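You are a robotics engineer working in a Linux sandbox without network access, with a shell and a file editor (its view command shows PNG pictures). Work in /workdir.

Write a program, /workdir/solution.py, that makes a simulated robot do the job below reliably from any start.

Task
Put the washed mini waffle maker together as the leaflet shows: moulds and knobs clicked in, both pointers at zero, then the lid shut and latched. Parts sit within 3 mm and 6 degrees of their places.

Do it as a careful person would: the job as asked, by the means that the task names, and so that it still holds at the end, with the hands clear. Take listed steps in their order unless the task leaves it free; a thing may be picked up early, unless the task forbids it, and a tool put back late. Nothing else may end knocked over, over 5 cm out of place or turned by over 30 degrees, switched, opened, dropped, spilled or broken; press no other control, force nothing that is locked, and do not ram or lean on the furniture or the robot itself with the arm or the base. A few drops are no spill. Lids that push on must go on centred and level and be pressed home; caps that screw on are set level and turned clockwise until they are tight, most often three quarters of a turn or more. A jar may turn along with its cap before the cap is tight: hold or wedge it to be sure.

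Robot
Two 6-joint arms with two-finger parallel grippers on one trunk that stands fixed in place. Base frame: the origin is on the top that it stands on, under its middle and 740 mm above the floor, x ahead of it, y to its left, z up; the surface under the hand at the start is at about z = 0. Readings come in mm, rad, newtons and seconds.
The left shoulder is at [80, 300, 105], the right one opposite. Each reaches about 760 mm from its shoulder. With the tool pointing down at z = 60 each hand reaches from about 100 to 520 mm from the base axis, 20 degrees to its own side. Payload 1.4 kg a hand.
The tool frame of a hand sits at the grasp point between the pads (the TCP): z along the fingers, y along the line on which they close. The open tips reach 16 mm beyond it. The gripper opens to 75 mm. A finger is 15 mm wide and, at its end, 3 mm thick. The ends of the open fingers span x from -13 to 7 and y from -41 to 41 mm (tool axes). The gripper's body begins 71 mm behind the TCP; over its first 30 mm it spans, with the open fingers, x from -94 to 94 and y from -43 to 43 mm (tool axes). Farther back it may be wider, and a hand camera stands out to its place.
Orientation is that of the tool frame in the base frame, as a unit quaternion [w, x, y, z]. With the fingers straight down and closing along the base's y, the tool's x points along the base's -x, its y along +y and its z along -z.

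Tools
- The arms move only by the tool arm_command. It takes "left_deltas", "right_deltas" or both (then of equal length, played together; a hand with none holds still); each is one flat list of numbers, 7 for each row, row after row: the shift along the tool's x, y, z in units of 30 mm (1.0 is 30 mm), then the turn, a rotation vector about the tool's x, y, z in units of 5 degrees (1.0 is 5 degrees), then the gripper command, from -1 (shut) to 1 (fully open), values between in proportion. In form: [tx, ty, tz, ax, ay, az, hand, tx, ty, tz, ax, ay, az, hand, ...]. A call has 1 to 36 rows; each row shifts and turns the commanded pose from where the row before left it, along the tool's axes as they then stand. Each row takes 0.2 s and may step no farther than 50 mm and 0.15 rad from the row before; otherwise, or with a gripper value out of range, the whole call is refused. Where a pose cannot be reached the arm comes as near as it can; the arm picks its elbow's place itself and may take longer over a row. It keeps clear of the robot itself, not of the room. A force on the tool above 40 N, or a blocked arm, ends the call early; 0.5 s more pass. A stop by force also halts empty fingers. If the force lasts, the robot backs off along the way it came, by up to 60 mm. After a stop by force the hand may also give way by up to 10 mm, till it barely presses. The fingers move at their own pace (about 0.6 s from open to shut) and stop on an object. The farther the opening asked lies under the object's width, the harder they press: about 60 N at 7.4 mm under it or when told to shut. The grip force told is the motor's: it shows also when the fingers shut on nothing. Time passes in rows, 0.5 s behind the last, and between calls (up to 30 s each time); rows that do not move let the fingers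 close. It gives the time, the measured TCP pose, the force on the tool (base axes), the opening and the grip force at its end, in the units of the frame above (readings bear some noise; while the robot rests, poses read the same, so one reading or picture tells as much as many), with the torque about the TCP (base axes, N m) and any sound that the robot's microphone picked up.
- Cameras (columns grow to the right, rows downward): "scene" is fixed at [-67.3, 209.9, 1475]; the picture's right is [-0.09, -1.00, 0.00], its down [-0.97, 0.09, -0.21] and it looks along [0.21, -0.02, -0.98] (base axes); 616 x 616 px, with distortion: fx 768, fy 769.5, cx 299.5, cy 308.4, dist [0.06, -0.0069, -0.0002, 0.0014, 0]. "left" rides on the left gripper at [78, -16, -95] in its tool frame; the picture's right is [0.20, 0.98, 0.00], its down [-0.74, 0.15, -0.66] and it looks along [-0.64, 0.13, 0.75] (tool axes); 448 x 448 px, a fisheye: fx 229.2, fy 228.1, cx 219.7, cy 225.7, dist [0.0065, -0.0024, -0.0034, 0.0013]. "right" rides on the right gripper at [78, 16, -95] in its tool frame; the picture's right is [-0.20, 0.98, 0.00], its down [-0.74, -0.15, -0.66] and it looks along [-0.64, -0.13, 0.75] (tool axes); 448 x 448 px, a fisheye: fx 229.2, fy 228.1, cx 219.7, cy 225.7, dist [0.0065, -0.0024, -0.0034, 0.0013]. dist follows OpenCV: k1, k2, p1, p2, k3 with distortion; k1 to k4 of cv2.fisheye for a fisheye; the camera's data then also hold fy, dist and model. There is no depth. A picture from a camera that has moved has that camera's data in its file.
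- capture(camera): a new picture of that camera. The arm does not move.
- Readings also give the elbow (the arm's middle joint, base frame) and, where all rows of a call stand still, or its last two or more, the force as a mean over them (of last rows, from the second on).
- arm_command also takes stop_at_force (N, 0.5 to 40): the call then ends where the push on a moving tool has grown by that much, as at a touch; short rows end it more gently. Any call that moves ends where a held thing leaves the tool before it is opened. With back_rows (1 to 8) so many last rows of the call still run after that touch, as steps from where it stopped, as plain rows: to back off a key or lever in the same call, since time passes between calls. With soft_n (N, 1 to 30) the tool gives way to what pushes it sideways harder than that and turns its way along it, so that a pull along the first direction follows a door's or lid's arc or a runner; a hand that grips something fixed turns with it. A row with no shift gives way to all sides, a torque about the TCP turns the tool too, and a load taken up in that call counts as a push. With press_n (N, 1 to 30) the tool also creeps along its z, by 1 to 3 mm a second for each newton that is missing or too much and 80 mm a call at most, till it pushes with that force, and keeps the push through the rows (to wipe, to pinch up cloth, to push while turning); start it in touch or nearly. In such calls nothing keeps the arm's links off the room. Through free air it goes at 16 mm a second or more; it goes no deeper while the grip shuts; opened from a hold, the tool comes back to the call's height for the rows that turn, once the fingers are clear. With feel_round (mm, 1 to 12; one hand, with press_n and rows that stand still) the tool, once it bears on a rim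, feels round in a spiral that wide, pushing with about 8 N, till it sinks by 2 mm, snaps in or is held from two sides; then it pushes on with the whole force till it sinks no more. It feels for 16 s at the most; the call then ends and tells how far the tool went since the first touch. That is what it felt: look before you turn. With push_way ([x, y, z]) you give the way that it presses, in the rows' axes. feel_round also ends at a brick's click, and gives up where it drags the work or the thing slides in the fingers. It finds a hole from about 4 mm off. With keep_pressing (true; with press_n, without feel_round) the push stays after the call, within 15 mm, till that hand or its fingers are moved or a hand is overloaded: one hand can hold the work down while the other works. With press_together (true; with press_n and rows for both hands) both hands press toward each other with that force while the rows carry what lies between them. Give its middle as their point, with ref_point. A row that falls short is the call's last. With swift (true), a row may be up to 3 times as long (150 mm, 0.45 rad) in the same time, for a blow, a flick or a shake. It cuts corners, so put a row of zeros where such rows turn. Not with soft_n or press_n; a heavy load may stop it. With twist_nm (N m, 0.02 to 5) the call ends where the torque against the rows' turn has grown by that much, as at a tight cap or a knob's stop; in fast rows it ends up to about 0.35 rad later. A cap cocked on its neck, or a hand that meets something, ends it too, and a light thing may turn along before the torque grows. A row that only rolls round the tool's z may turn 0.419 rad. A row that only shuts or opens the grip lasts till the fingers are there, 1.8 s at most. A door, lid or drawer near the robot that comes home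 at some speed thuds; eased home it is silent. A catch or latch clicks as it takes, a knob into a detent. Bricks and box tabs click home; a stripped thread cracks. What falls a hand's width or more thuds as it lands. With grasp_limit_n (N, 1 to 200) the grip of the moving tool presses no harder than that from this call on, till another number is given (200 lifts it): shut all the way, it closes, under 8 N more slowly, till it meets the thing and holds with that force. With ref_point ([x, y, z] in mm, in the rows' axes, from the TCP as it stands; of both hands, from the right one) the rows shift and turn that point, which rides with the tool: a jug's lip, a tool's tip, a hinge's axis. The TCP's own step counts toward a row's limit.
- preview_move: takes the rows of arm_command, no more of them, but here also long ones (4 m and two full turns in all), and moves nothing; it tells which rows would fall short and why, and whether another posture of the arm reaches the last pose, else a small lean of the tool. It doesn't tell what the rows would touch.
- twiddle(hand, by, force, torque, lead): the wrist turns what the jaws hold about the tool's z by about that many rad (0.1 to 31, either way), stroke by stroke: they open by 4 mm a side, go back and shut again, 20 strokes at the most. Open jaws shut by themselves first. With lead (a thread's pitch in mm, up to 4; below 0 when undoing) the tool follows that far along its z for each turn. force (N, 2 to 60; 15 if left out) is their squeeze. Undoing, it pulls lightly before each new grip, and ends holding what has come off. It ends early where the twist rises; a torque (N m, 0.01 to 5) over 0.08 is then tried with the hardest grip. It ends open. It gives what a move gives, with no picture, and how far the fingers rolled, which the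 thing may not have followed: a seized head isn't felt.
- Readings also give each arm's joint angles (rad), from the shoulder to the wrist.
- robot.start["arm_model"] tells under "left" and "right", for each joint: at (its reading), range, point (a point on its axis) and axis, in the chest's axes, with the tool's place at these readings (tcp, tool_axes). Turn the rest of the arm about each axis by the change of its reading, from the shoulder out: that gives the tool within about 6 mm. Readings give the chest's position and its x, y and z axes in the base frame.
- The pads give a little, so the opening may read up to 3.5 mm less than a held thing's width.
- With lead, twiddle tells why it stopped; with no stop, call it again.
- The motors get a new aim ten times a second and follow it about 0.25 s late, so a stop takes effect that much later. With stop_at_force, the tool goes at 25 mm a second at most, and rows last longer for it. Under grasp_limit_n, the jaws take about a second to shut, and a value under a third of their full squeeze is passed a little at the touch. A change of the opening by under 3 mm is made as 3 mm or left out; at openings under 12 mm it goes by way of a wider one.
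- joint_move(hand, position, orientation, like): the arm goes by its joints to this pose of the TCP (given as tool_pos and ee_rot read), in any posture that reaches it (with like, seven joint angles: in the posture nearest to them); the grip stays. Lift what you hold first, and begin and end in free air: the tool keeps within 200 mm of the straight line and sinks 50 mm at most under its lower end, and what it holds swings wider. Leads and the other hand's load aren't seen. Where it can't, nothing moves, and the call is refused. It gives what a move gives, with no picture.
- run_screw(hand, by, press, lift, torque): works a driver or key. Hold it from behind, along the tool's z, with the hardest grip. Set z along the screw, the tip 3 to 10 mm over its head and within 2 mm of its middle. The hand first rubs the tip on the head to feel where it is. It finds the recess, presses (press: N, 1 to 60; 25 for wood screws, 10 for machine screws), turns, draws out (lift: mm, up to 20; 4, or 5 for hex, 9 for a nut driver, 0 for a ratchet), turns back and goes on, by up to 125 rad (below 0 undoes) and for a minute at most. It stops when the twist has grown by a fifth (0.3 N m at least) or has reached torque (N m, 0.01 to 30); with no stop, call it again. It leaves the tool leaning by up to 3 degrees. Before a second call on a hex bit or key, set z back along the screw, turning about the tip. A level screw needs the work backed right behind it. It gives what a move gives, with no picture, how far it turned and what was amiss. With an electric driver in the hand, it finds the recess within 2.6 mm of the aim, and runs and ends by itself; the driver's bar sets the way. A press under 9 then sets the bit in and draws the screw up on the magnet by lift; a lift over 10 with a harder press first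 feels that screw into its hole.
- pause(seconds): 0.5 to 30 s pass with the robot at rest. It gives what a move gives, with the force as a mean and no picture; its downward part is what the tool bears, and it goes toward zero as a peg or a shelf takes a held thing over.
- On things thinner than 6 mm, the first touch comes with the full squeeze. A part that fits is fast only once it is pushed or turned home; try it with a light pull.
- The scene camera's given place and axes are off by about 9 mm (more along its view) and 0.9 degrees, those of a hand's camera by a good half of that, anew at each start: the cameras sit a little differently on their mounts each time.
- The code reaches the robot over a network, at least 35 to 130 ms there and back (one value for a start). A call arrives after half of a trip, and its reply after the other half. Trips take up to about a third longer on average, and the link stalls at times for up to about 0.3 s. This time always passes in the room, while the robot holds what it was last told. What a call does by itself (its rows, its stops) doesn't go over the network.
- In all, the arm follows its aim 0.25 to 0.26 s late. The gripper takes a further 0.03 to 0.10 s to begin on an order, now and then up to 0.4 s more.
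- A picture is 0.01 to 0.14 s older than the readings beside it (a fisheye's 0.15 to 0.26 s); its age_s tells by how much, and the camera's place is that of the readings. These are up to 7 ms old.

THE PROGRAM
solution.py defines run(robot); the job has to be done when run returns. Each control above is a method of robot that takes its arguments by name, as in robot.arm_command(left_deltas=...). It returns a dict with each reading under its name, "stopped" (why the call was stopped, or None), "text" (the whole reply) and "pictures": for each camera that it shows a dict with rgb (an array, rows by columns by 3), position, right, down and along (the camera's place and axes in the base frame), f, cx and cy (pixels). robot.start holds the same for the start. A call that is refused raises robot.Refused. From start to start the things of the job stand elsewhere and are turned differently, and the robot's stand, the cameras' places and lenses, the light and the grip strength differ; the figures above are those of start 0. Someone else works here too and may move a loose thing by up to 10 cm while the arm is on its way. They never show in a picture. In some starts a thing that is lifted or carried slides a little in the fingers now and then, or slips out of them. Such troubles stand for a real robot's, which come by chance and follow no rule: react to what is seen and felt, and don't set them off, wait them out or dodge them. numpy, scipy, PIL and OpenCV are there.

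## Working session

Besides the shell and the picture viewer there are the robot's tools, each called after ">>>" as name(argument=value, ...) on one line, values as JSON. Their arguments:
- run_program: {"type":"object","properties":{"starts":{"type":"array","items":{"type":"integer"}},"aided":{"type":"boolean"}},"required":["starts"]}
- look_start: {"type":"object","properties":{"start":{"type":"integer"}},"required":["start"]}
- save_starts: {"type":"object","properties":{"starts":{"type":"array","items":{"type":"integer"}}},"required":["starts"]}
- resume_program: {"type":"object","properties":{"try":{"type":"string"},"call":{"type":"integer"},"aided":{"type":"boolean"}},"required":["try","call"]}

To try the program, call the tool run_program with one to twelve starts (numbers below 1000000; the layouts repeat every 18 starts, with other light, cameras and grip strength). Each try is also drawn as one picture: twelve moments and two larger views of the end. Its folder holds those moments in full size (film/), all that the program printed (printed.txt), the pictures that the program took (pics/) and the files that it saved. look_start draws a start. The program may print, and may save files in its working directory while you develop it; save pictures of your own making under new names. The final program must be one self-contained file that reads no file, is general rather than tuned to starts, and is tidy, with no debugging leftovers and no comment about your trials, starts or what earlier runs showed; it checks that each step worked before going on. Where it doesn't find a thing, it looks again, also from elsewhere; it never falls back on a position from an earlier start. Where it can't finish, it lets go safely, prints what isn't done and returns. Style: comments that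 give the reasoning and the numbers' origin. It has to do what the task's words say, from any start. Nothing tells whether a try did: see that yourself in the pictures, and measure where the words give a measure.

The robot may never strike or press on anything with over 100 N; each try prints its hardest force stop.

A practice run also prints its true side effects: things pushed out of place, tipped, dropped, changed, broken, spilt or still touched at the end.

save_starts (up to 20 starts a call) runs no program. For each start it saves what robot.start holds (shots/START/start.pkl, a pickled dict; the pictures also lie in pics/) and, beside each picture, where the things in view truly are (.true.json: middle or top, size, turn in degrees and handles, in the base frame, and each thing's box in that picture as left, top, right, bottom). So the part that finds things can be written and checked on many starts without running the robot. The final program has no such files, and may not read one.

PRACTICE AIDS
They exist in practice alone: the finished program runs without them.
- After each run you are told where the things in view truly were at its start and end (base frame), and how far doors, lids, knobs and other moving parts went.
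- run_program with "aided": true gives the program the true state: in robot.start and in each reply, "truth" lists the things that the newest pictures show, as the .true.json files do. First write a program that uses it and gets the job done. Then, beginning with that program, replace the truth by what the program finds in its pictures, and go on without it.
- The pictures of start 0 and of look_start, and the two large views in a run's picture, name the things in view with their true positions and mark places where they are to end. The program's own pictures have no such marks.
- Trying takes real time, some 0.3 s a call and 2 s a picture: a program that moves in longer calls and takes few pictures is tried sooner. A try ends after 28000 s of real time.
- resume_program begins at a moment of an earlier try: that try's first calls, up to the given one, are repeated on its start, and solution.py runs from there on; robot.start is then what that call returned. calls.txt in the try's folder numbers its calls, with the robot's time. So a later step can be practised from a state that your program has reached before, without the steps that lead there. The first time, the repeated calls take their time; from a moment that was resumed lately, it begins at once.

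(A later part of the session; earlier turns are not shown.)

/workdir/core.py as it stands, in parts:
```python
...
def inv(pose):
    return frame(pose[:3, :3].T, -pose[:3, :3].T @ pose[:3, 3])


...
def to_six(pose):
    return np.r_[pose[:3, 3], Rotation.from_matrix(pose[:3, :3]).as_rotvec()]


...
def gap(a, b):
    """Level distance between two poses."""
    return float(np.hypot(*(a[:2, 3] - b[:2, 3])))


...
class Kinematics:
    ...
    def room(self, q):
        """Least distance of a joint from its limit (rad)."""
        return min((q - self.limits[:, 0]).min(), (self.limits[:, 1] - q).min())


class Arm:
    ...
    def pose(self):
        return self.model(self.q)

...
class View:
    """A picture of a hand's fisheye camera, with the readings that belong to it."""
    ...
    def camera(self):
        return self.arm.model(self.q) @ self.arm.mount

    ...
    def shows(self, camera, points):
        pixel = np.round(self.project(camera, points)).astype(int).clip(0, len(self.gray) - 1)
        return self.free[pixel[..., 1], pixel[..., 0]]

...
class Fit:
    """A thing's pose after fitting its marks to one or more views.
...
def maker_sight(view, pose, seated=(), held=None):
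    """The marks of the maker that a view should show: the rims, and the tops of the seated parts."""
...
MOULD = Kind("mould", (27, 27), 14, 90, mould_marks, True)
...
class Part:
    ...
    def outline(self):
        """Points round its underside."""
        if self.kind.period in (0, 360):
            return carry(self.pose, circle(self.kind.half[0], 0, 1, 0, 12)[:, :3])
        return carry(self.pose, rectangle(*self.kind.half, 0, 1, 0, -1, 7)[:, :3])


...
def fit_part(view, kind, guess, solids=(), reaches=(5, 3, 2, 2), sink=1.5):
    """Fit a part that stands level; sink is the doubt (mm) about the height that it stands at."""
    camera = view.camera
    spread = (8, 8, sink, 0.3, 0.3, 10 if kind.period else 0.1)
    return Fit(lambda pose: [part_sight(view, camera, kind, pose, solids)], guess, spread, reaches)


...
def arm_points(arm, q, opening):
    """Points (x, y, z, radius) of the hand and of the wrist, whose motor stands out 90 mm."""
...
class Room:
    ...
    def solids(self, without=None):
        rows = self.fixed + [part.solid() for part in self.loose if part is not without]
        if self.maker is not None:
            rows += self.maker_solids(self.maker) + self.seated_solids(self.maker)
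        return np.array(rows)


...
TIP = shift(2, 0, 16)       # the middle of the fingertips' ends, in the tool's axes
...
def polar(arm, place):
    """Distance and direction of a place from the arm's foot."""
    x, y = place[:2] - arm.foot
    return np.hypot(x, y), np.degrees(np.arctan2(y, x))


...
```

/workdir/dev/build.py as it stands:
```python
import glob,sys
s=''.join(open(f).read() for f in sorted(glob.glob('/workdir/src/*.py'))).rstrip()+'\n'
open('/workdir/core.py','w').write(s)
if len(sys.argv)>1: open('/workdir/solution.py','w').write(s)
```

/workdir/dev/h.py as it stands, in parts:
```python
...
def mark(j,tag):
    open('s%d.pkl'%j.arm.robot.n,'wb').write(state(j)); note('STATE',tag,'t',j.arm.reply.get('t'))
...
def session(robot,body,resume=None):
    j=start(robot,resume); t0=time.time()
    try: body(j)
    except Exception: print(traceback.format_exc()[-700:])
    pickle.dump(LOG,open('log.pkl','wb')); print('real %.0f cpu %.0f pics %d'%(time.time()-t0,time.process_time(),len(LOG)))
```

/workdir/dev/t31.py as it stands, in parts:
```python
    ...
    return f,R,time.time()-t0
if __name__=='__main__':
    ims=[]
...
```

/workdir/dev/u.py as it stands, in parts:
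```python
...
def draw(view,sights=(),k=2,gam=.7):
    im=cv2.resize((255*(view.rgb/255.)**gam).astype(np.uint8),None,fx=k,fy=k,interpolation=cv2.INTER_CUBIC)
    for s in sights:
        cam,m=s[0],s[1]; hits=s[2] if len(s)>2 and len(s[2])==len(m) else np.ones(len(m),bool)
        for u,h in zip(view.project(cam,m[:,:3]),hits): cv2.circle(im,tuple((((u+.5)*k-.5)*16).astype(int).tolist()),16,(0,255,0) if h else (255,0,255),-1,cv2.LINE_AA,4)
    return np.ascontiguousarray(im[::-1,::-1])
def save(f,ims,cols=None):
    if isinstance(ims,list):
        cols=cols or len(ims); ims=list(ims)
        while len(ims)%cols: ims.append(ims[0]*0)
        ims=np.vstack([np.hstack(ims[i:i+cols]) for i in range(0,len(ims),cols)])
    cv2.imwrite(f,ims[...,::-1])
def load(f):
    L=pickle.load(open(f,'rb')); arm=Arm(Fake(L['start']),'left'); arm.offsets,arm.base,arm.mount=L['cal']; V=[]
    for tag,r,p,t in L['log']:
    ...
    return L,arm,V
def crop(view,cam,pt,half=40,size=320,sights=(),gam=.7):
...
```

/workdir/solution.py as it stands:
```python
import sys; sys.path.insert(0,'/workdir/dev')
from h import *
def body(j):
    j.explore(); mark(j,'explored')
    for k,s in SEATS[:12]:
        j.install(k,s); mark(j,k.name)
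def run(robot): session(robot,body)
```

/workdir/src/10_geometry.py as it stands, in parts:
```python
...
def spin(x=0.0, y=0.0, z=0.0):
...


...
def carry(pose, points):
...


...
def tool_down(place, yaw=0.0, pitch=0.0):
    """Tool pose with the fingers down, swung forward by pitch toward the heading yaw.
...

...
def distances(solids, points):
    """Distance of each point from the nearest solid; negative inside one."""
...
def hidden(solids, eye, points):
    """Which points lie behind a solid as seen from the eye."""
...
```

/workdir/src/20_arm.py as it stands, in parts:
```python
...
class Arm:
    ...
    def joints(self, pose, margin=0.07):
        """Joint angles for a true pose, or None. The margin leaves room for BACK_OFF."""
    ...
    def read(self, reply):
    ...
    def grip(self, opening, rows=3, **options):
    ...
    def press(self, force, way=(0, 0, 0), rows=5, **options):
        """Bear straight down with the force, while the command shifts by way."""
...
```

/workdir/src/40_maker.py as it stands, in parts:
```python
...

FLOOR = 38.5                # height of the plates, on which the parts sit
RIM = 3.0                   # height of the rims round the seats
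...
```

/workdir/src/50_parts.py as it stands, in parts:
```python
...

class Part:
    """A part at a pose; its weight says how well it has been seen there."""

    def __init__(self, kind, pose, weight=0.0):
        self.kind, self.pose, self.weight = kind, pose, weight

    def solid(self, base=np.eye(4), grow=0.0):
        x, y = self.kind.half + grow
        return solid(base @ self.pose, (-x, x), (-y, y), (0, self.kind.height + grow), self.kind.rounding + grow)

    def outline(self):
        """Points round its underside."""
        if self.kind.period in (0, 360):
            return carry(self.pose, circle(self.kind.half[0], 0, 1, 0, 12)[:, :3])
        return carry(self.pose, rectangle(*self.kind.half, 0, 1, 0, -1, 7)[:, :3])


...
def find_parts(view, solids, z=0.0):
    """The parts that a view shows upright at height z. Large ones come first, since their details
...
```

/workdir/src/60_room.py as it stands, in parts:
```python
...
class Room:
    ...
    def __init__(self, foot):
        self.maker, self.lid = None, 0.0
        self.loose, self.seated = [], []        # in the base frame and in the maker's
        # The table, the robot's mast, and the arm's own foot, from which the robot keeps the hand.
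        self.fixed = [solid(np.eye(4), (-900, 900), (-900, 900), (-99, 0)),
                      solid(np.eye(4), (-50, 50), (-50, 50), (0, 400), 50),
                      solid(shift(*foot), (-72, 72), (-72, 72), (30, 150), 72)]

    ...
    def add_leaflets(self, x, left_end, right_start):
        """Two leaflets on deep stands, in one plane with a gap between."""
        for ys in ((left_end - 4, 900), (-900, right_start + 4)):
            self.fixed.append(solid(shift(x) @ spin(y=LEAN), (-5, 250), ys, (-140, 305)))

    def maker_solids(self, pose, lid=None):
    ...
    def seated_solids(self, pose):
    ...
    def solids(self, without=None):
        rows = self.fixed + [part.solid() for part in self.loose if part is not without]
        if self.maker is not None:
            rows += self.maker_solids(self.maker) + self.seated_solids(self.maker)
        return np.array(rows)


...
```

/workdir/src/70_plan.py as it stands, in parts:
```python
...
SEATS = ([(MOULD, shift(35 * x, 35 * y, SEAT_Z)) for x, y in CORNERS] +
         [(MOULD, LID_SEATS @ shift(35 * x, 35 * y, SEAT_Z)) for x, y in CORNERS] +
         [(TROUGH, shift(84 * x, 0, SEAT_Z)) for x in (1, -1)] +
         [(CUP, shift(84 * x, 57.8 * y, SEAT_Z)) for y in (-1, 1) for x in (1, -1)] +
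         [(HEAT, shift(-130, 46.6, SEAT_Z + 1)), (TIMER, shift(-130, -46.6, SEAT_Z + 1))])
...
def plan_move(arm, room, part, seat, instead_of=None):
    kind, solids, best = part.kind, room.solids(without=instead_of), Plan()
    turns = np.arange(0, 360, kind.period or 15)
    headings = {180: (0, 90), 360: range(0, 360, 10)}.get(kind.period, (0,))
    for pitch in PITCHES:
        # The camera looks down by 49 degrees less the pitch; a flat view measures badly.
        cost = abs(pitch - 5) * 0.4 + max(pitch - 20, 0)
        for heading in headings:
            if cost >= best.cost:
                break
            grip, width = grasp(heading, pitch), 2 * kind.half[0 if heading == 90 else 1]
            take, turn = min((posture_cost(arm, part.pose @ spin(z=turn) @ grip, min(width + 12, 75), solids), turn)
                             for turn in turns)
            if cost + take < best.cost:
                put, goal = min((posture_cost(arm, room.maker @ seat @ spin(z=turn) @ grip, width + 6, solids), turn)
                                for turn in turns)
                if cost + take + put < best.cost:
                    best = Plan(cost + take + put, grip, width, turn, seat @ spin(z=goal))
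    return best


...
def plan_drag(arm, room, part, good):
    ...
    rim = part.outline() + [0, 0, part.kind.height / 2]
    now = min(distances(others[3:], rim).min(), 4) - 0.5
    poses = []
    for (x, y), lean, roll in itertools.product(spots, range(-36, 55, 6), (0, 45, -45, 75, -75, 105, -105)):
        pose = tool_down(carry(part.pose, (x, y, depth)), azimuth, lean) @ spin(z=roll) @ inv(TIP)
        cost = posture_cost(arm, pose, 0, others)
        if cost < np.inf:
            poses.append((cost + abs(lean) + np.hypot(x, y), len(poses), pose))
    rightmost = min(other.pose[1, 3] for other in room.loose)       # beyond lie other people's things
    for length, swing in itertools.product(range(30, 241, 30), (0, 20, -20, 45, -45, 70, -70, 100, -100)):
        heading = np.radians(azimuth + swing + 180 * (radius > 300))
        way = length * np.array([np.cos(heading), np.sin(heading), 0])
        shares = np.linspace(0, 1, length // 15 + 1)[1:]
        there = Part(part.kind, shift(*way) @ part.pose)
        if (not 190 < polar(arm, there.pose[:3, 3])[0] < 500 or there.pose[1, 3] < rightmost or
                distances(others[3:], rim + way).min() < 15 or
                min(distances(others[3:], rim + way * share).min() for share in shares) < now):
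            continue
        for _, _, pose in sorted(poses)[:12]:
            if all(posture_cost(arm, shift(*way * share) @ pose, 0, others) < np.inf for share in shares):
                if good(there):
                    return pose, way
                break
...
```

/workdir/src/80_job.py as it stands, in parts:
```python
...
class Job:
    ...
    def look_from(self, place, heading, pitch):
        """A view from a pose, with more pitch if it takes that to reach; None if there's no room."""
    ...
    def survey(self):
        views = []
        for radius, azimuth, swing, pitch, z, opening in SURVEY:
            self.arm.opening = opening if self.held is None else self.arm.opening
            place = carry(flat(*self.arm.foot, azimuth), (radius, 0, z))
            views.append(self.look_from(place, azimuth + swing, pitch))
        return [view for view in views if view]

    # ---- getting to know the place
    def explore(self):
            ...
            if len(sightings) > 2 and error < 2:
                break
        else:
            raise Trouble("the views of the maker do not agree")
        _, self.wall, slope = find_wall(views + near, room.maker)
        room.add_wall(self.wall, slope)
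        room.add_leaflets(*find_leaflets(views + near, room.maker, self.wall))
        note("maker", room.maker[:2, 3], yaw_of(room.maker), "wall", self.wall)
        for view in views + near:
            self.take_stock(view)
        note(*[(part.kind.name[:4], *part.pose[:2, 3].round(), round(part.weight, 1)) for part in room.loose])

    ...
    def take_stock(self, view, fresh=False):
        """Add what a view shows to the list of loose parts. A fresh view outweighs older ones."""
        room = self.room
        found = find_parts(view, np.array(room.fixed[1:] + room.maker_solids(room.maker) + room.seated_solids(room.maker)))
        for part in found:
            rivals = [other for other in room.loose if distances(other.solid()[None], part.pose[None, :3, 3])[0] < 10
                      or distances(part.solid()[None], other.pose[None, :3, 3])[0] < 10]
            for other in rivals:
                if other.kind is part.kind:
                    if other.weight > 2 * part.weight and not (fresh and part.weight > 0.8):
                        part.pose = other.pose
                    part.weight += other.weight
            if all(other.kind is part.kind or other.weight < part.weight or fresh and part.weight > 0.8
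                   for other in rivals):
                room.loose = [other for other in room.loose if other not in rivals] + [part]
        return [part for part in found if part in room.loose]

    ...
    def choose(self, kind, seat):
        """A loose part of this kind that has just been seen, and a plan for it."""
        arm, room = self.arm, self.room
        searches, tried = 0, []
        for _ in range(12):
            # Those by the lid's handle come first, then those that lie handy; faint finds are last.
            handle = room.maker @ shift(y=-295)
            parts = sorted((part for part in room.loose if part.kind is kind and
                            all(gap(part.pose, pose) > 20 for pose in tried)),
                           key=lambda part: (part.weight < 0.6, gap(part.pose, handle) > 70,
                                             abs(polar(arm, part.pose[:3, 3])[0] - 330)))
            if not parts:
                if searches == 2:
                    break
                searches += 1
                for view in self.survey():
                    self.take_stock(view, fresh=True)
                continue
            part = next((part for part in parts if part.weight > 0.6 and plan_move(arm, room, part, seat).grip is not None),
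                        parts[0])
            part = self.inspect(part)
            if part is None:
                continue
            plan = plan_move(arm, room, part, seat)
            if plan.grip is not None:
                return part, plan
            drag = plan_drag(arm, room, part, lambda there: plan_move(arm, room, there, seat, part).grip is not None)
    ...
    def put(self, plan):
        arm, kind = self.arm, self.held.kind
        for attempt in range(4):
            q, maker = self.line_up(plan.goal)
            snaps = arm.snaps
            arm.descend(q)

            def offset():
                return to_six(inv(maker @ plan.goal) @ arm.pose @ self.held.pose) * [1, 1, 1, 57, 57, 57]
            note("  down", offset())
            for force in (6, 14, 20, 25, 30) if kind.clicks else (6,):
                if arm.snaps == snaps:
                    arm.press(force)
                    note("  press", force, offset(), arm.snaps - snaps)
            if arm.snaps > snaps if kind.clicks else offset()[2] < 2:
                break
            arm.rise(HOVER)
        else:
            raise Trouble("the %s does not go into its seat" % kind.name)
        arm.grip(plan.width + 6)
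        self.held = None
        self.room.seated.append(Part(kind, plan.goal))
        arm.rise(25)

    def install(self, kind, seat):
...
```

```bash
cd /workdir; head -c 5200 runs/026_start27/notes.txt; echo ...; grep -n -B6 -A3 STOP runs/026_start27/notes.txt | cut -c1-170; tail -12 runs/026_start27/notes.txt; echo; grep -B6 -A3 STOP runs/026_start35/notes.txt | cut -c1-170; tail -5 runs/026_start35/notes.txt; head -c 600 runs/026_start35/calls.txt
```

```text
27 p12 calibrated 5 0.81
27 p12 maker [392.6 489.5] -2.65 wall 621.41
27 p12 (corn 534.00 148.00 0.20) (heat 176.00 204.00 1.20) (moul 154.00 16.00 1.00) (time 229.00 158.00 1.10) (corn 57.00 -257.00 0.30) (moul 283.00 1.00 2.00) (moul 271.00 76.00 1.60) (moul 564.00 21.00 0.50) (moul 402.00 135.00 2.10) (moul 393.00 40.00 2.70) (corn 535.00 61.00 0.20) (corn 334.00 140.00 1.80) (corn 536.00 118.00 0.10) (moul 143.00 132.00 1.50) (drip 169.00 445.00 4.10) (drip 152.00 306.00 1.50) (corn 206.00 328.00 4.80) (corn 231.00 244.00 5.00) (moul 577.00 116.00 1.10) (corn 493.00 183.00 3.20)
27 p12 STATE explored t 59.00
33 p15 mould [35. 35.] from [271.3  75. ] cost 4.39 pitch 5.00
35 p16   refit 0.72 43 [ 0.8  0.5  0.9 -0.   0.  -0.5]
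38 p16   gripped 52.80 [ 0.4 -0.8  0.5  0.1 -0.2  0.2]
40 p17   held 0.73 32 [ 0.  -0.3 -0.4 -0.1 -0.3 -0.1]
40 p17   maker 0.98 84 [ 1.8  0.7 -0.2 -0.1 -0.2 -0.1] [0.2 0.2 0.3]
42 p18   held 0.57 25 [-0.3 -0.2  0.3 -0.4  0.1  0.1]
42 p18   maker 0.97 84 [-0.3 -0.3 -0.8 -0.6 -0.1 -0.2] [0.2 0.2 0.2]
46 p18   down [-0.3 -0.1  3.6  0.2 -0.1  0. ]
47 p18   press 6 [-0.2  0.1  3.1  0.3 -0.1  0. ] 0
48 p18   press 14 [-0.4  0.3  2.6  0.8 -0.5  0.1] 0
49 p18   press 20 [-0.3  1.   1.1  1.3 -1.1  0.1] 0
50 p18   press 25 [ 0.2  1.3 -1.1  1.8 -1.9  0.2] 1
57 p18 STATE mould t 139.30
59 p19 mould [ 35. -35.] from [154.8  14.6] cost 2.74 pitch 5.00
61 p20   refit 0.87 52 [-0.1 -0.5 -0.1  0.1 -0.   0.1]
64 p20   gripped 52.80 [-1.4 -0.2  0.9  0.4  0.2 -0. ]
66 p21   held 0.62 28 [-0.7  0.   0.1 -0.  -1.8 -0.7]
66 p21   maker 0.84 142 [ 0.5  0.4  0.6  0.3 -0.5  0.2] [0.2 0.1 0.2]
68 p22   held 0.73 33 [ 0.3 -0.2 -0.4 -0.3 -0.8  0.4]
68 p22   maker 0.76 132 [-1.  -0.3  1.4  0.5 -0.6  0.1] [0.2 0.1 0.2]
72 p22   down [-0.1  0.1  2.6  0.4 -0.1 -0. ]
73 p22   press 6 [ 0.5  0.7  1.6  0.5 -0.1 -0. ] 0
74 p22   press 14 [ 0.8  0.9  0.2  0.7 -0.4 -0. ] 0
75 p22   press 20 [ 0.7  1.  -2.2  1.  -0.9 -0. ] 1
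81 p22 STATE mould t 186.70
83 p23 mould [-35.  35.] from [282.3   0.9] cost 4.63 pitch 5.00
85 p24   refit 0.80 48 [-1.   0.6  0.5 -0.  -0.   0.2]
88 p24   gripped 52.80 [-2.4 -2.   0.5 -0.2  0.4 -0. ]
90 p25   held 0.73 33 [-0.1 -1.1 -0.5 -0.3 -0.1 -0.5]
90 p25   maker 0.86 143 [ 0.6  0.7  0.6  0.1 -0.5 -0.1] [0.2 0.2 0.2]
93 p26   held 0.51 23 [-0.1 -0.4 -0.1  0.   0.1  0.2]
93 p26   maker 0.82 134 [ 0.4  0.1  0.6  0.3 -0.7  0. ] [0.2 0.1 0.2]
97 p26   down [ 0.3 -0.1  1.7  0.5 -0.2 -0.2]
98 p26   press 6 [ 0.4  0.5  0.8  0.6 -0.2 -0.3] 0
99 p26   press 14 [ 0.4  0.8 -0.2  0.8 -0.2 -0.3] 0
100 p26   press 20 [ 0.7  0.6 -2.2  1.1 -0.6 -0.2] 1
106 p26 STATE mould t 236.90
108 p27 mould [-35. -35.] from [392.6  41.2] cost 2.18 pitch 5.00
110 p28   refit 0.82 49 [-0.1 -0.7 -0.4 -0.  -0.  -0.2]
113 p28   gripped 52.80 [-0.9  0.3  0.7  0.3  0.   0.3]
115 p29   held 0.68 30 [ 0.1  0.7 -0.4 -0.3 -0.5 -0. ]
115 p29   maker 0.79 191 [-0.5 -0.3  1.   0.4 -0.2  0.1] [0.2 0.1 0.2]
117 p30   held 0.60 27 [-0.2  0.3  0.1 -0.4  0.1 -0.4]
117 p30   maker 0.79 189 [-0.3  0.4  1.5  0.5 -0.2 -0. ] [0.2 0.1 0.2]
120 p30   down [ 0.7 -0.   1.1  0.2  0.2  0.2]
121 p30   press 6 [ 0.9  0.4 -0.1  0.2  0.2  0.2] 0
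122 p30   press 14 [ 1.2  0.8 -1.5  0.3  0.   0.2] 0
123 p30   press 20 [ 1.2  1.1 -2.1  0.7 -0.3  0.1] 0
124 p30   press 25 [ 1.1  1.1 -4.2  0.8 -0.5  0.2] 1
125 p30   STOP stopped in row 1 (left hand): the force on the tool passed its limit at 42 N (the readings are from after the stop); the
129 p30 STATE mould t 280.30
131 p31 mould [  35.5 -148.3] from [483.8 118. ] cost 0.84 pitch 5.00
133 p32   refit 0.87 52 [-0.1 -0.1  0.2 -0.  -0.   0.1]
136 p32   gripped 52.80 [-1.3  0.2  1.1  0.1  0.2 -0.2]
139 p33   held 0.73 32 [ 0.4  0.1 -0.1  0.4 -0.6  0.3]
139 p33   maker 0.71 217 [ 0.3 -1.   1.3  0.3 -0.  -0.1] [0.2 0.1 0.2]
141 p34   held 0.73 32 [-0.4 -0.1  0.5  0.3  0.1  0.1]
141 p34   maker 0.73 214 [ 0.1  0.2  1.4  0.4 -0.1 -0.1] [0.2 0.1 0.1]
142 p34   down [-0.6 -1.   2.3  0.5  0.1  0.3]
143 p34   press 6 [ 0.2 -0.6  1.4  0.6  0.1  0.3] 0
144 p34   press 14 [ 0.2 -0.5  0.4  0.6 -0.2  0.3] 0
145 p34   press 20 [ 0.  -0.7 -1.3  0.7 -0.6  0.3] 1
150 p34   STOP stopped in row 2 (left hand): the held thing left the tool; the commanded pose is now the measured one
152 p34 STATE mould t 320.60
154 p35 mould [  35.5 -218.3] from [142.9 131.4] cost 4.18 pitch 5.00
156 p36   refit 0.87 52 [ 0.9 -0.6 -0.5  0.  -0.  -0.4]
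161 p36   gripped 52.80 [ 0.6 -0.6  1.6 -0.2 -0.1  0. ]
163 p37   held 0.63 29 [-0.  -0.3 -0.4 -0.1 -0.4  0.1]
163 p37   maker 0.77 196 [-0.6 -1.2  1.4  0.2 -0.1  0.1] [0.3 0.4 0.3]
166 p38   held 0.68 32 [-0.3 -0.1  0.3 -0.1  0.1 -0.3]
166 p38   maker 0.73 166 [-0.6 -0.7  1.2 -0.2 -0.4 -0. ] [0.3 0.4 0.3]
168 p38   down [ 0.2  0.3  1.   0.7 -0.2  0.3]
169 p38   press 6 [ 0.8  0.2 -0.3  0.7 -0.   0.3] 0
170 p38   press 14 [ 1.1  0.3 -2.1  0.7 -0.3  0.3] 0
171 p38   press 20 [ 1.   0.2 -3.3  0.5 -1.   0.4] 1
175 p38   STOP stopped in row 2 (left hand): the held thing left the tool; the commanded pose is now the measured one
177 p38 STATE mould t 373.30
181 p40 mould [ -34.5 -148.3] from [565.   23.3] cost 18.11 pitch 28.00
183 p41   refit 0.75 43 [-1.5 -0.   2.4  0.1 -0.1 -0.2]
187 p41   gripped 52....
48-117 p30   maker 0.79 189 [-0.3  0.4  1.5  0.5 -0.2 -0. ] [0.2 0.1 0.2]
49-120 p30   down [ 0.7 -0.   1.1  0.2  0.2  0.2]
50-121 p30   press 6 [ 0.9  0.4 -0.1  0.2  0.2  0.2] 0
51-122 p30   press 14 [ 1.2  0.8 -1.5  0.3  0.   0.2] 0
52-123 p30   press 20 [ 1.2  1.1 -2.1  0.7 -0.3  0.1] 0
53-124 p30   press 25 [ 1.1  1.1 -4.2  0.8 -0.5  0.2] 1
54:125 p30   STOP stopped in row 1 (left hand): the force on the tool passed its limit at 42 N (the readings are from after the stop); the
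55-129 p30 STATE mould t 280.30
56-131 p31 mould [  35.5 -148.3] from [483.8 118. ] cost 0.84 pitch 5.00
57-133 p32   refit 0.87 52 [-0.1 -0.1  0.2 -0.  -0.   0.1]
--
61-141 p34   held 0.73 32 [-0.4 -0.1  0.5  0.3  0.1  0.1]
62-141 p34   maker 0.73 214 [ 0.1  0.2  1.4  0.4 -0.1 -0.1] [0.2 0.1 0.1]
63-142 p34   down [-0.6 -1.   2.3  0.5  0.1  0.3]
64-143 p34   press 6 [ 0.2 -0.6  1.4  0.6  0.1  0.3] 0
65-144 p34   press 14 [ 0.2 -0.5  0.4  0.6 -0.2  0.3] 0
66-145 p34   press 20 [ 0.  -0.7 -1.3  0.7 -0.6  0.3] 1
67:150 p34   STOP stopped in row 2 (left hand): the held thing left the tool; the commanded pose is now the measured one
68-152 p34 STATE mould t 320.60
69-154 p35 mould [  35.5 -218.3] from [142.9 131.4] cost 4.18 pitch 5.00
70-156 p36   refit 0.87 52 [ 0.9 -0.6 -0.5  0.  -0.  -0.4]
--
74-166 p38   held 0.68 32 [-0.3 -0.1  0.3 -0.1  0.1 -0.3]
75-166 p38   maker 0.73 166 [-0.6 -0.7  1.2 -0.2 -0.4 -0. ] [0.3 0.4 0.3]
76-168 p38   down [ 0.2  0.3  1.   0.7 -0.2  0.3]
77-169 p38   press 6 [ 0.8  0.2 -0.3  0.7 -0.   0.3] 0
78-170 p38   press 14 [ 1.1  0.3 -2.1  0.7 -0.3  0.3] 0
79-171 p38   press 20 [ 1.   0.2 -3.3  0.5 -1.   0.4] 1
80:175 p38   STOP stopped in row 2 (left hand): the held thing left the tool; the commanded pose is now the measured one
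81-177 p38 STATE mould t 373.30
82-181 p40 mould [ -34.5 -148.3] from [565.   23.3] cost 18.11 pitch 28.00
83-183 p41   refit 0.75 43 [-1.5 -0.   2.4  0.1 -0.1 -0.2]
--
87-192 p43   held 0.64 29 [-1.6 -0.1  0.6 -0.2 -1.   0.2]
88-192 p43   maker 0.68 232 [ 0.3  0.7  1.4 -0.1 -0.6 -0.1] [0.3 0.2 0.1]
89-196 p43   down [ 0.3 -0.4  1.8 -0.2 -0.3  0.2]
90-197 p43   press 6 [ 0.3 -0.5  1.1 -0.3 -0.3  0.2] 0
91-198 p43   press 14 [ 0.2 -0.3  0.5 -0.2 -0.2  0.5] 0
92-199 p43   press 20 [-0.2 -0.6 -0.7 -0.3 -0.2  0.3] 1
93:203 p43   STOP stopped in row 1 (left hand): the held thing left the tool; the commanded pose is now the measured one
94-206 p43 STATE mould t 430.50
183 p41   refit 0.75 43 [-1.5 -0.   2.4  0.1 -0.1 -0.2]
187 p41   gripped 52.80 [-1.5 -0.7  3.9 -0.  -0.   0.4]
190 p42   held 0.67 30 [ 0.  -0.2 -0.1  0.1 -0.  -0.1]
190 p42   maker 0.67 235 [ 1.7  1.3  1.5 -0.1 -0.4 -0.4] [0.3 0.2 0.2]
192 p43   held 0.64 29 [-1.6 -0.1  0.6 -0.2 -1.   0.2]
192 p43   maker 0.68 232 [ 0.3  0.7  1.4 -0.1 -0.6 -0.1] [0.3 0.2 0.1]
196 p43   down [ 0.3 -0.4  1.8 -0.2 -0.3  0.2]
197 p43   press 6 [ 0.3 -0.5  1.1 -0.3 -0.3  0.2] 0
198 p43   press 14 [ 0.2 -0.3  0.5 -0.2 -0.2  0.5] 0
199 p43   press 20 [-0.2 -0.6 -0.7 -0.3 -0.2  0.3] 1
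203 p43   STOP stopped in row 1 (left hand): the held thing left the tool; the commanded pose is now the measured one
206 p43 STATE mould t 430.50

40 p16   held 0.60 27 [-0.5 -0.1  0.5 -0.5  0.3 -0.2]
40 p16   maker 0.88 75 [-0.1  0.1  0.4 -0.2 -0.3  0. ] [0.2 0.2 0.2]
41 p16   down [-1.5 -0.5  3.4 -0.   0.1 -0. ]
42 p16   press 6 [-1.6 -0.9  2.8 -0.   0.1 -0. ] 0
43 p16   press 14 [-1.8 -0.8  2.4  0.1 -0.2 -0. ] 0
44 p16   press 20 [-0.9 -0.3  0.7  0.3 -1.4 -0.1] 1
48 p16   STOP stopped in row 2 (left hand): the held thing left the tool; the commanded pose is now the measured one
50 p16 STATE mould t 120.90
52 p17 mould [ 35. -35.] from [ 184.7 -113.6] cost 0.44 pitch 5.00
54 p18   refit 0.85 51 [-0.2 -0.6  0.3  0.   0.   0.1]
--
85 p24   held 0.53 24 [-0.1 -0.1  0.  -0.2  0.1  0.2]
85 p24   maker 0.78 131 [-0.   0.2  0.7  0.4 -0.8  0. ] [0.2 0.1 0.2]
86 p24   down [-0.1 -0.6  2.  -0.   0.   0.3]
87 p24   press 6 [ 0.2 -0.6  1.2 -0.1 -0.1  0.3] 0
88 p24   press 14 [ 0.6 -0.5  0.6  0.1 -0.2  0.2] 0
89 p24   press 20 [ 0.3 -0.4 -0.3  0.1 -0.7  0.4] 1
90 p24   STOP stopped in row 1 (left hand): the force on the tool passed its limit at 40 N (the readings are from after the stop); the
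94 p24 STATE mould t 205.00
96 p25 mould [-35. -35.] from [437.9  12. ] cost 3.96 pitch 10.00
99 p26   refit 0.88 52 [-0.8  0.9  0.7 -0.  -0.  -0.1]
--
107 p28   maker 0.80 196 [ 0.5  0.2  1.5  0.3 -0.2  0.1] [0.2 0.1 0.1]
108 p28   down [-0.8 -0.3  3.6 -0.3  0.2 -0.6]
109 p28   press 6 [ 0.3 -0.5  0.8 -0.3 -0.  -0.6] 0
110 p28   press 14 [ 0.6 -0.5  0.4 -0.3 -0.  -0.6] 0
111 p28   press 20 [ 0.7 -0.6 -0.2 -0.3 -0.6 -0.6] 0
112 p28   press 25 [ 0.5 -0.3 -1.5 -0.3 -1.2 -0.5] 1
116 p28   STOP stopped in row 2 (left hand): the held thing left the tool; the commanded pose is now the measured one
119 p28 STATE mould t 251.60
121 p29 mould [  35.5 -148.3] from [348.4 -99.2] cost 4.75 pitch 10.00
124 p30   refit 0.90 53 [-0.4  0.9  0.3  0.   0.  -0.2]
--
133 p32   held 0.62 28 [-0.5 -0.   0.4 -0.2  0.2 -0.1]
133 p32   maker 0.74 179 [ 0.6  0.4  1.6  0.2 -0.  -0.2] [0.2 0.1 0.1]
139 p32   down [-0.6 -0.5  2.8  0.2  0.1  0. ]
140 p32   press 6 [-0.3 -0.7  2.4  0.1 -0.2 -0. ] 0
141 p32   press 14 [-0.5 -0.7  1.5  0.  -0.4 -0. ] 0
142 p32   press 20 [-0.7 -0.5  0.2 -0.1 -1.2 -0. ] 1
146 p32   STOP stopped in row 2 (left hand): the held thing left the tool; the commanded pose is now the measured one
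148 p32 STATE mould t 312.60
150 p33 mould [  35.5 -218.3] from [430.7 -98.6] cost 14.74 pitch 24.00
153 p34   refit 0.76 44 [-1.  -0.6  1.5 -0.1 -0.   0.1]
--
207 p42   held 0.56 25 [-0.3  0.   0.1 -0.4  0.6 -0.5]
207 p42   maker 0.68 232 [-0.1 -0.5  0.9 -0.1 -0.2  0.1] [0.3 0.2 0.1]
213 p42   down [-0.3 -0.4  2.2  0.  -0.1  0. ]
214 p42   press 6 [-0.1 -0.7  1.7  0.  -0.1  0. ] 0
215 p42   press 14 [-0.2 -0.6  0.7  0.  -0.2  0. ] 0
216 p42   press 20 [ 0.  -0.6 -0.5  0.  -0.6  0. ] 1
217 p42   STOP stopped in row 1 (left hand): the force on the tool passed its limit at 40 N (the readings are from after the stop); the
218 p42   STOP stopped in row 2 (left hand): the held thing left the tool; the commanded pose is now the measured one
221 p42 STATE mould t 466.70
215 p42   press 14 [-0.2 -0.6  0.7  0.  -0.2  0. ] 0
216 p42   press 20 [ 0.  -0.6 -0.5  0.  -0.6  0. ] 1
217 p42   STOP stopped in row 1 (left hand): the force on the tool passed its limit at 40 N (the readings are from after the stop); the
218 p42   STOP stopped in row 2 (left hand): the held thing left the tool; the commanded pose is now the measured one
221 p42 STATE mould t 466.70
1 0.8 s joint_move
2 4.2 s arm_command
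3 4.3 s capture
4 8.6 s arm_command
5 8.7 s capture
6 11.9 s arm_command
7 12.1 s capture
8 16.1 s arm_command
9 16.2 s capture
10 21.9 s arm_command
11 22.0 s capture
12 27.1 s arm_command
13 27.2 s capture
14 30.9 s arm_command
15 31.0 s capture
16 35.2 s arm_command
17 35.3 s capture
18 38.7 s arm_command
19 38.8 s capture
20 42.3 s arm_command
21 42.4 s capture
22 47.6 s arm_command
23 47.7 s capture
24 54.9 s arm_command
25 55.0 s capture
26 59.5 s arm_command
27 59.6 s capture
28 80.8 s arm_command
29 80.9 s capture
30 85.7 s arm_command
31 85.8 s c
```

```bash
cd /workdir; cat > dev/w.py <<'E'
"""offline access to harness logs"""
import sys,os; sys.path.insert(0,'/workdir/dev'); os.environ.setdefault('OMP_NUM_THREADS','1')
_d=os.getcwd(); os.chdir('/tmp'); import h; os.chdir(_d)
from u import *
import core
core.note=lambda *w: print(*map(h.fmt,w))
class Run:
    def __init__(s,name): s.L=pickle.load(open(f'/workdir/runs/{name}/log.pkl','rb')); s.name=name
    def __len__(s): return len(s.L)
    def __getitem__(s,i):
        tag,pic,st,tr=s.L[i]; j=pickle.loads(st); v=View(j.arm,pic); v.tag=tag; v.truth=tr; v.job=j; return v
def sheet(run,ix,cols=4,size=340,half=None):
    R=Run(run) if isinstance(run,str) else run; ims=[]
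    for i in ix:
        v=R[i]; im=cv2.resize(draw(v,k=1),(size,size)) if half is None else crop(v,v.arm.mount,np.array([0,0,25.]),half,size)
        cv2.putText(im,'%d %s'%(i,v.tag),(3,14),0,.45,(0,255,255)); ims.append(im)
    save('/workdir/v/a.png',ims,cols)
if __name__=='__main__':
    sheet(sys.argv[1],[int(a) for a in sys.argv[5:]],int(sys.argv[2]),int(sys.argv[3]),int(sys.argv[4]) or None)
E
cat > dev/t33.py <<'E'
from w import *
for n in ('026_start27','026_start35'):
    R=Run(n); print([R.L[i][0] for i in range(42,50)])
    Z=[];D=[]
    for i in range(len(R)):
        v=R[i]; j=v.job; rm=j.room
        if v.tag.startswith('refit'):
            p=min(rm.loose,key=lambda p:gap(p.pose,j.arm.pose)); ft=fit_part(v,p.kind,p.pose,(),(12,8,5,3,2,2),sink=6); Z.append(ft.pose[2,3])
        if v.tag.startswith('line_up') and rm.seated:
            def sel(P,top):
                _,c,m=maker_sight(v,P,rm.seated,j.held); return [(v,c,m[(m[:,2]>45)==top])]
            a=Fit(lambda P:sel(P,False),rm.maker,(6,6,3,1,1,1.5),(10,6,4,3,2,2)); b=Fit(lambda P:sel(P,True),a.pose,(3,3,3,.01,.01,.01),(6,4,3,2,2))
            D.append([*to_six(inv(a.pose)@b.pose)[:3],a.share,a.count,b.share,b.count,a.pose[2,3]])
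    print(np.array(Z)); print(np.array(D)[::2])
    v=R[46]; j=v.job; p=[p for p in j.room.loose if p.kind is MOULD]; print([(q.pose[:3,3],q.weight) for q in p], np.array(j.room.fixed)[3:,[3,7,11,12,13,14]])
E
python dev/t33.py; python dev/w.py 026_start35 4 340 0 43 44 45 46
```

```text
['line_up<put', 'line_up<put', 'inspect<choose', 'look_from<survey', 'look_from<survey', 'look_from<survey', 'look_from<survey', 'look_from<survey']
[-0.07 -1.38 -0.49 -0.04  0.92 -0.69  2.4 ]
[[ -0.25  -0.07   1.76   0.97 117.     0.77  40.     0.19]
 [  0.05   0.13   1.2    0.98 116.     0.79  38.    -0.  ]
 [ -0.16   0.19   1.45   0.97 154.     0.72  59.     0.02]
 [ -0.03  -0.35   1.61   0.88 102.     0.76 143.    -0.  ]
 [  0.32   0.33   0.97   0.96  74.     0.78 138.     0.1 ]
 [ -0.08  -0.03   0.99   0.74  62.     0.74 197.     0.61]]
[(array([577.33, 115.66,  -0.26]), np.float64(3.9185313694116233))] [[-386.35 -774.3  -450.    900.    151.    450.  ]
 [-597.15 -533.7  -334.88  127.5   366.3   222.5 ]
 [-597.15  485.3  -334.88  127.5   414.7   222.5 ]]
['line_up<put', 'look_from<survey', 'look_from<survey', 'look_from<survey', 'look_from<survey', 'look_from<survey', 'look_from<survey', 'look_from<survey']
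[1.18 2.23 1.66 2.72 2.71 3.87 4.6  3.11]
[[ -0.37   0.07   1.64   0.93 107.     0.71  37.     0.84]
 [ -0.72   0.21   1.84   0.98 118.     0.78  38.    -0.14]
 [ -0.87  -0.31   2.3    0.97 148.     0.84  47.     0.08]
 [ -0.12  -0.26   1.89   0.95 109.     0.78 121.    -0.04]
 [ -0.04   0.02   1.18   0.8   66.     0.73 101.    -0.47]
 [ -0.25  -0.24   1.52   0.89  79.     0.78 190.    -0.15]]
[] [[-409.6  -676.81 -450.    900.    151.    450.  ]
 [-626.31 -465.91 -350.38  127.5   434.09  222.5 ]
 [-626.31  533.59 -350.38  127.5   366.41  222.5 ]]
```

View /workdir/v/a.png

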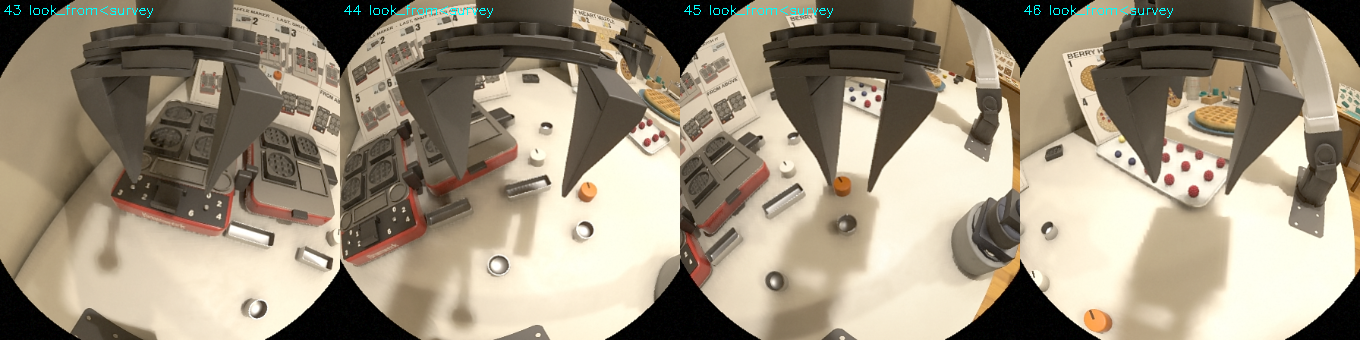

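```bash
cd /workdir; sed -i 's/^FLOOR = 38.5 /FLOOR = 37.0 /' src/40_maker.py; python dev/build.py; cat > dev/t34.py <<'E'
from w import *
R=Run('026_start27'); v=R[46]; j=v.job; arm,room=j.arm,j.room
part=[p for p in room.loose if p.kind is MOULD][0]
print([(p.kind.name[:4],p.pose[:2,3].round(),round(p.weight,1)) for p in room.loose])
others=room.solids(without=part); az=polar(arm,part.pose[:3,3])[1]
for lean in range(6,50,6):
    out=[]
    for roll in (0,45,-45,75,-75,105,-105):
        pose=tool_down(carry(part.pose,(0,0,10)),az,lean)@spin(z=roll)@inv(TIP); q=arm.joints(pose,.1)
        if q is None: out.append('   -   '); continue
        P=arm_points(arm,q,0); d=distances(others,P[:,:3])-P[:,3]; out.append('%4.0f@%3d'%(d.min(),d.argmin()))
    print(lean,*out)
print(distances(others[3:],part.outline()+[0,0,7]).min())
E
python dev/t34.py
```

```text
[('corn', array([534., 148.]), np.float64(0.2)), ('corn', array([  57., -257.]), np.float64(0.3)), ('corn', array([535.,  61.]), np.float64(0.2)), ('corn', array([536., 118.]), np.float64(0.1)), ('drip', array([169., 445.]), np.float64(4.1)), ('drip', array([152., 306.]), np.float64(1.5)), ('corn', array([206., 328.]), np.float64(4.8)), ('corn', array([185., 134.]), np.float64(0.2)), ('corn', array([418., 209.]), np.float64(0.1)), ('time', array([230., 158.]), np.float64(4.7)), ('corn', array([333., 140.]), np.float64(9.2)), ('heat', array([178., 204.]), np.float64(2.5)), ('corn', array([230., 243.]), np.float64(5.9)), ('moul', array([577., 116.]), np.float64(3.9)), ('corn', array([493., 185.]), np.float64(9.7))]
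6    -       -       -       -       -       -       -   
12    -       -       -       -       -     -18@135  -35@108
18    -       8@ 59  -40@112    8@ 59  -32@ 42   -9@135  -28@108
24    3@124    7@ 59  -32@112    8@ 59  -30@ 42   -2@135  -22@108
30    1@124    7@ 59  -28@ 43    8@ 59  -25@108    5@135  -18@ 97
36    3@124    6@ 59  -26@ 43    7@ 59  -25@ 97    7@ 55  -15@ 97
42    4@118    1@135  -20@ 43    7@ 59  -21@ 97    5@ 81  -12@ 97
48   -1@135   -2@135  -15@ 43    6@135  -15@ 97    2@ 81  -10@ 97
1.2872928922798454
```

```bash
cd /workdir; cat > dev/ed.py <<'E'
def sub(f,*pairs):
    p='/workdir/src/'+f; s=open(p).read()
    for a,b in zip(pairs[::2],pairs[1::2]):
        assert s.count(a)==1,(s.count(a),a); s=s.replace(a,b)
    open(p,'w').write(s)
def between(f,a,b,new):
    p='/workdir/src/'+f; s=open(p).read(); i=s.index(a); k=s.index(b,i) if b else len(s); open(p,'w').write(s[:i]+new+s[k:])
E
python - <<'E'
import sys; sys.path.insert(0,'dev')
from ed import *
sub('60_room.py',"[part.solid() for part in self.loose if part is not without]","[part.solid() for part in self.loose if part is not without and part.weight > SURE]",
"        self.loose, self.seated = [], []        # in the base frame and in the maker's\n","        self.loose, self.seated = [], []        # in the base frame and in the maker's\n        self.rightmost = np.inf                 # right of all parts lie other people's things\n        self.gap = None                         # the middle of the gap between the leaflets\n",
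'''with a gap between."""
''','''with a gap between."""
        self.gap = np.array([x, (left_end + right_start) / 2])
''')
sub('50_parts.py',"class Part:","SURE = 0.55                 # a part's weight from half its marks at 170 mm, or all at 340 mm\n\n\nclass Part:")
sub('70_plan.py',"    rightmost = min(other.pose[1, 3] for other in room.loose)       # beyond lie other people's things\n","","< rightmost or","< room.rightmost - 10 or")
sub('80_job.py',"part.weight < 0.6, gap","part.weight < SURE, gap","part.weight > 0.6 and plan","part.weight > SURE and plan",
"""        return [view for view in views if view]
""","""        return [view for view in views + [self.look_into_gap()] if view]

    def look_into_gap(self):
        if self.room.gap is not None:
            self.arm.opening = 75
            return self.look_from((*(self.room.gap - [15, 0]), 125), -15, 12)
""",
"        for view in views + near:\n            self.take_stock(view)","        for view in filter(None, views + near + [self.look_into_gap()]):\n            self.take_stock(view)",
"""        for part in found:
            rivals""","""        for part in room.loose if fresh else ():     # what should show and doesn't, has gone
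            rim = part.outline() + [0, 0, part.kind.height]
            if (all(gap(part.pose, other.pose) > 25 for other in found) and view.shows(view.camera, rim).all() and
                    gap(part.pose, view.camera) < 170 and not hidden(blockers, view.camera[:3, 3], rim).any()):
                part.weight = min(part.weight / 3, 1.0)
        for part in found:
            if part.weight > SURE:
                room.rightmost = min(room.rightmost, part.pose[1, 3])
            rivals""",
"        found = find_parts(view, np.array(room.fixed[1:] + room.maker_solids(room.maker) + room.seated_solids(room.maker)))\n",
"        blockers = np.array(room.fixed[1:] + room.maker_solids(room.maker) + room.seated_solids(room.maker))\n        found = find_parts(view, blockers)\n",
"(6, 14, 20, 25, 30) if kind.clicks","(12, 20, 25, 30) if kind.clicks",
"        arm.grip(plan.width + 6)\n","        if kind.clicks:\n            arm.press(3)        # or the fingers would shoot down as they open\n        arm.grip(plan.width + 8)\n")
sub('70_plan.py',"width + 6, solids","width + 8, solids")
E
python dev/build.py; ls runs/026_start35 runs/026_start27
cat > solution.py <<'E'
import sys; sys.path.insert(0,'/workdir/dev')
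from h import *
def body(j):
    r=j.room; r.rightmost=0; r.gap=np.array([r.fixed[4][3]*-1/np.cos(np.radians(28))-127,0]); r.gap=np.array([536,47.])
    for k,s in SEATS[len(j.room.seated):10]:
        j.install(k,s); mark(j,k.name)
def run(robot): session(robot,body,('026_start27',206))
E
sed -e "s/026_start27',206/026_start35',221/; s/\[536,47.\])/[572,-68.]); r.rightmost=-110; j.take_stock(j.look_into_gap(),True)/" solution.py > dev/sol35.py
```

```text
runs/026_start27:
calls.txt
film
film.png
log.pkl
notes.txt
pics
printed.txt
s106.pkl
s129.pkl
s152.pkl
s177.pkl
s206.pkl
s27.pkl
s57.pkl
s81.pkl
solution.py

runs/026_start35:
calls.txt
film
film.png
log.pkl
notes.txt
pics
printed.txt
s119.pkl
s148.pkl
s177.pkl
s221.pkl
s27.pkl
s50.pkl
s74.pkl
s94.pkl
solution.py
```

>>> resume_program(try="026_start27", call=206, aided=true)

```text
start 27: the program ran to its end; ended at 1006 s after 219 calls; force stops 1, the hardest at 42 N; side effects: none; picture: runs/027_start27/film.png
truly, at the start (base frame, mm): mini waffle maker middle [373.0, 486.0, 28.0], turned -92.0 degrees; drip trough middle [174.0, 448.0, 8.0], turned -115.0 degrees; drip trough middle [158.0, 309.0, 8.0], turned -94.0 degrees; corner cup middle [212.0, 331.0, 8.0], turned -88.0 degrees; corner cup middle [238.0, 246.0, 8.0], turned -127.0 degrees; corner cup middle [339.0, 144.0, 8.0], turned -96.0 degrees; corner cup middle [498.0, 189.0, 8.0], turned -93.0 degrees; mini mould middle [150.0, 134.0, 7.0], turned -62.0 degrees; mini mould middle [161.0, 19.0, 7.0], turned -66.0 degrees; mini mould middle [276.0, 79.0, 7.0], turned -96.0 degrees; mini mould middle [288.0, 5.0, 7.0], turned -93.0 degrees; mini mould middle [407.0, 139.0, 7.0], turned -116.0 degrees; mini mould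 middle [399.0, 45.0, 7.0], turned -113.0 degrees; mini mould middle [582.0, 121.0, 7.0], turned -104.0 degrees; mini mould middle [569.0, 28.0, 7.0], turned -120.0 degrees; heat knob middle [183.0, 206.0, 9.0], turned -118.0 degrees
truly, at the end (base frame, mm): mini waffle maker middle [373.0, 486.0, 28.0], turned -92.0 degrees; drip trough middle [481.0, 490.0, 44.0], turned -93.0 degrees; drip trough middle [158.0, 309.0, 8.0], turned -94.0 degrees; corner cup middle [212.0, 331.0, 8.0], turned -88.0 degrees; corner cup middle [238.0, 246.0, 8.0], turned -127.0 degrees; corner cup middle [339.0, 144.0, 8.0], turned -96.0 degrees; corner cup middle [498.0, 189.0, 8.0], turned -93.0 degrees; mini mould middle [423.0, 273.0, 43.0], turned -92.0 degrees; mini mould middle [431.0, 457.0, 43.0], turned -2.0 degrees; mini mould middle [434.0, 527.0, 43.0], turned -92.0 degrees; mini mould middle [364.0, 530.0, 43.0], turned -2.0 degrees; mini mould middle [426.0, 343.0, 43.0], turned -93.0 degrees; mini mould middle [361.0, 460.0, 43.0], turned -92.0 degrees; mini mould middle [353.0, 277.0, 43.0], turned -2.0 degrees; mini mould middle [356.0, 346.0, 43.0], turned -92.0 degrees; heat knob middle [183.0, 206.0, 9.0], turned -118.0 degrees
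trying again: no drip trough is found that the hand gets at
trying again: no drip trough is found that the hand gets at
trying again: no drip trough is found that the hand gets at
trying again: no drip trough is found that the hand gets at
Traceback (most recent call last):
  File "/workdir/dev/h.py", line 43, in session
    try: body(j)
         ~~~~^^^
  File "solution.py", line 6, in body
    j.install(k,s); mark(j,k.name)
    ~~~~~~~~~^^^^^
  File "/workdir/core.py", line 1402, in install
    raise Trouble("a %s is not in its seat" % kind.name)
core.Trouble: a drip trough is not in its seat

real 666 cpu 114 pics 85
```

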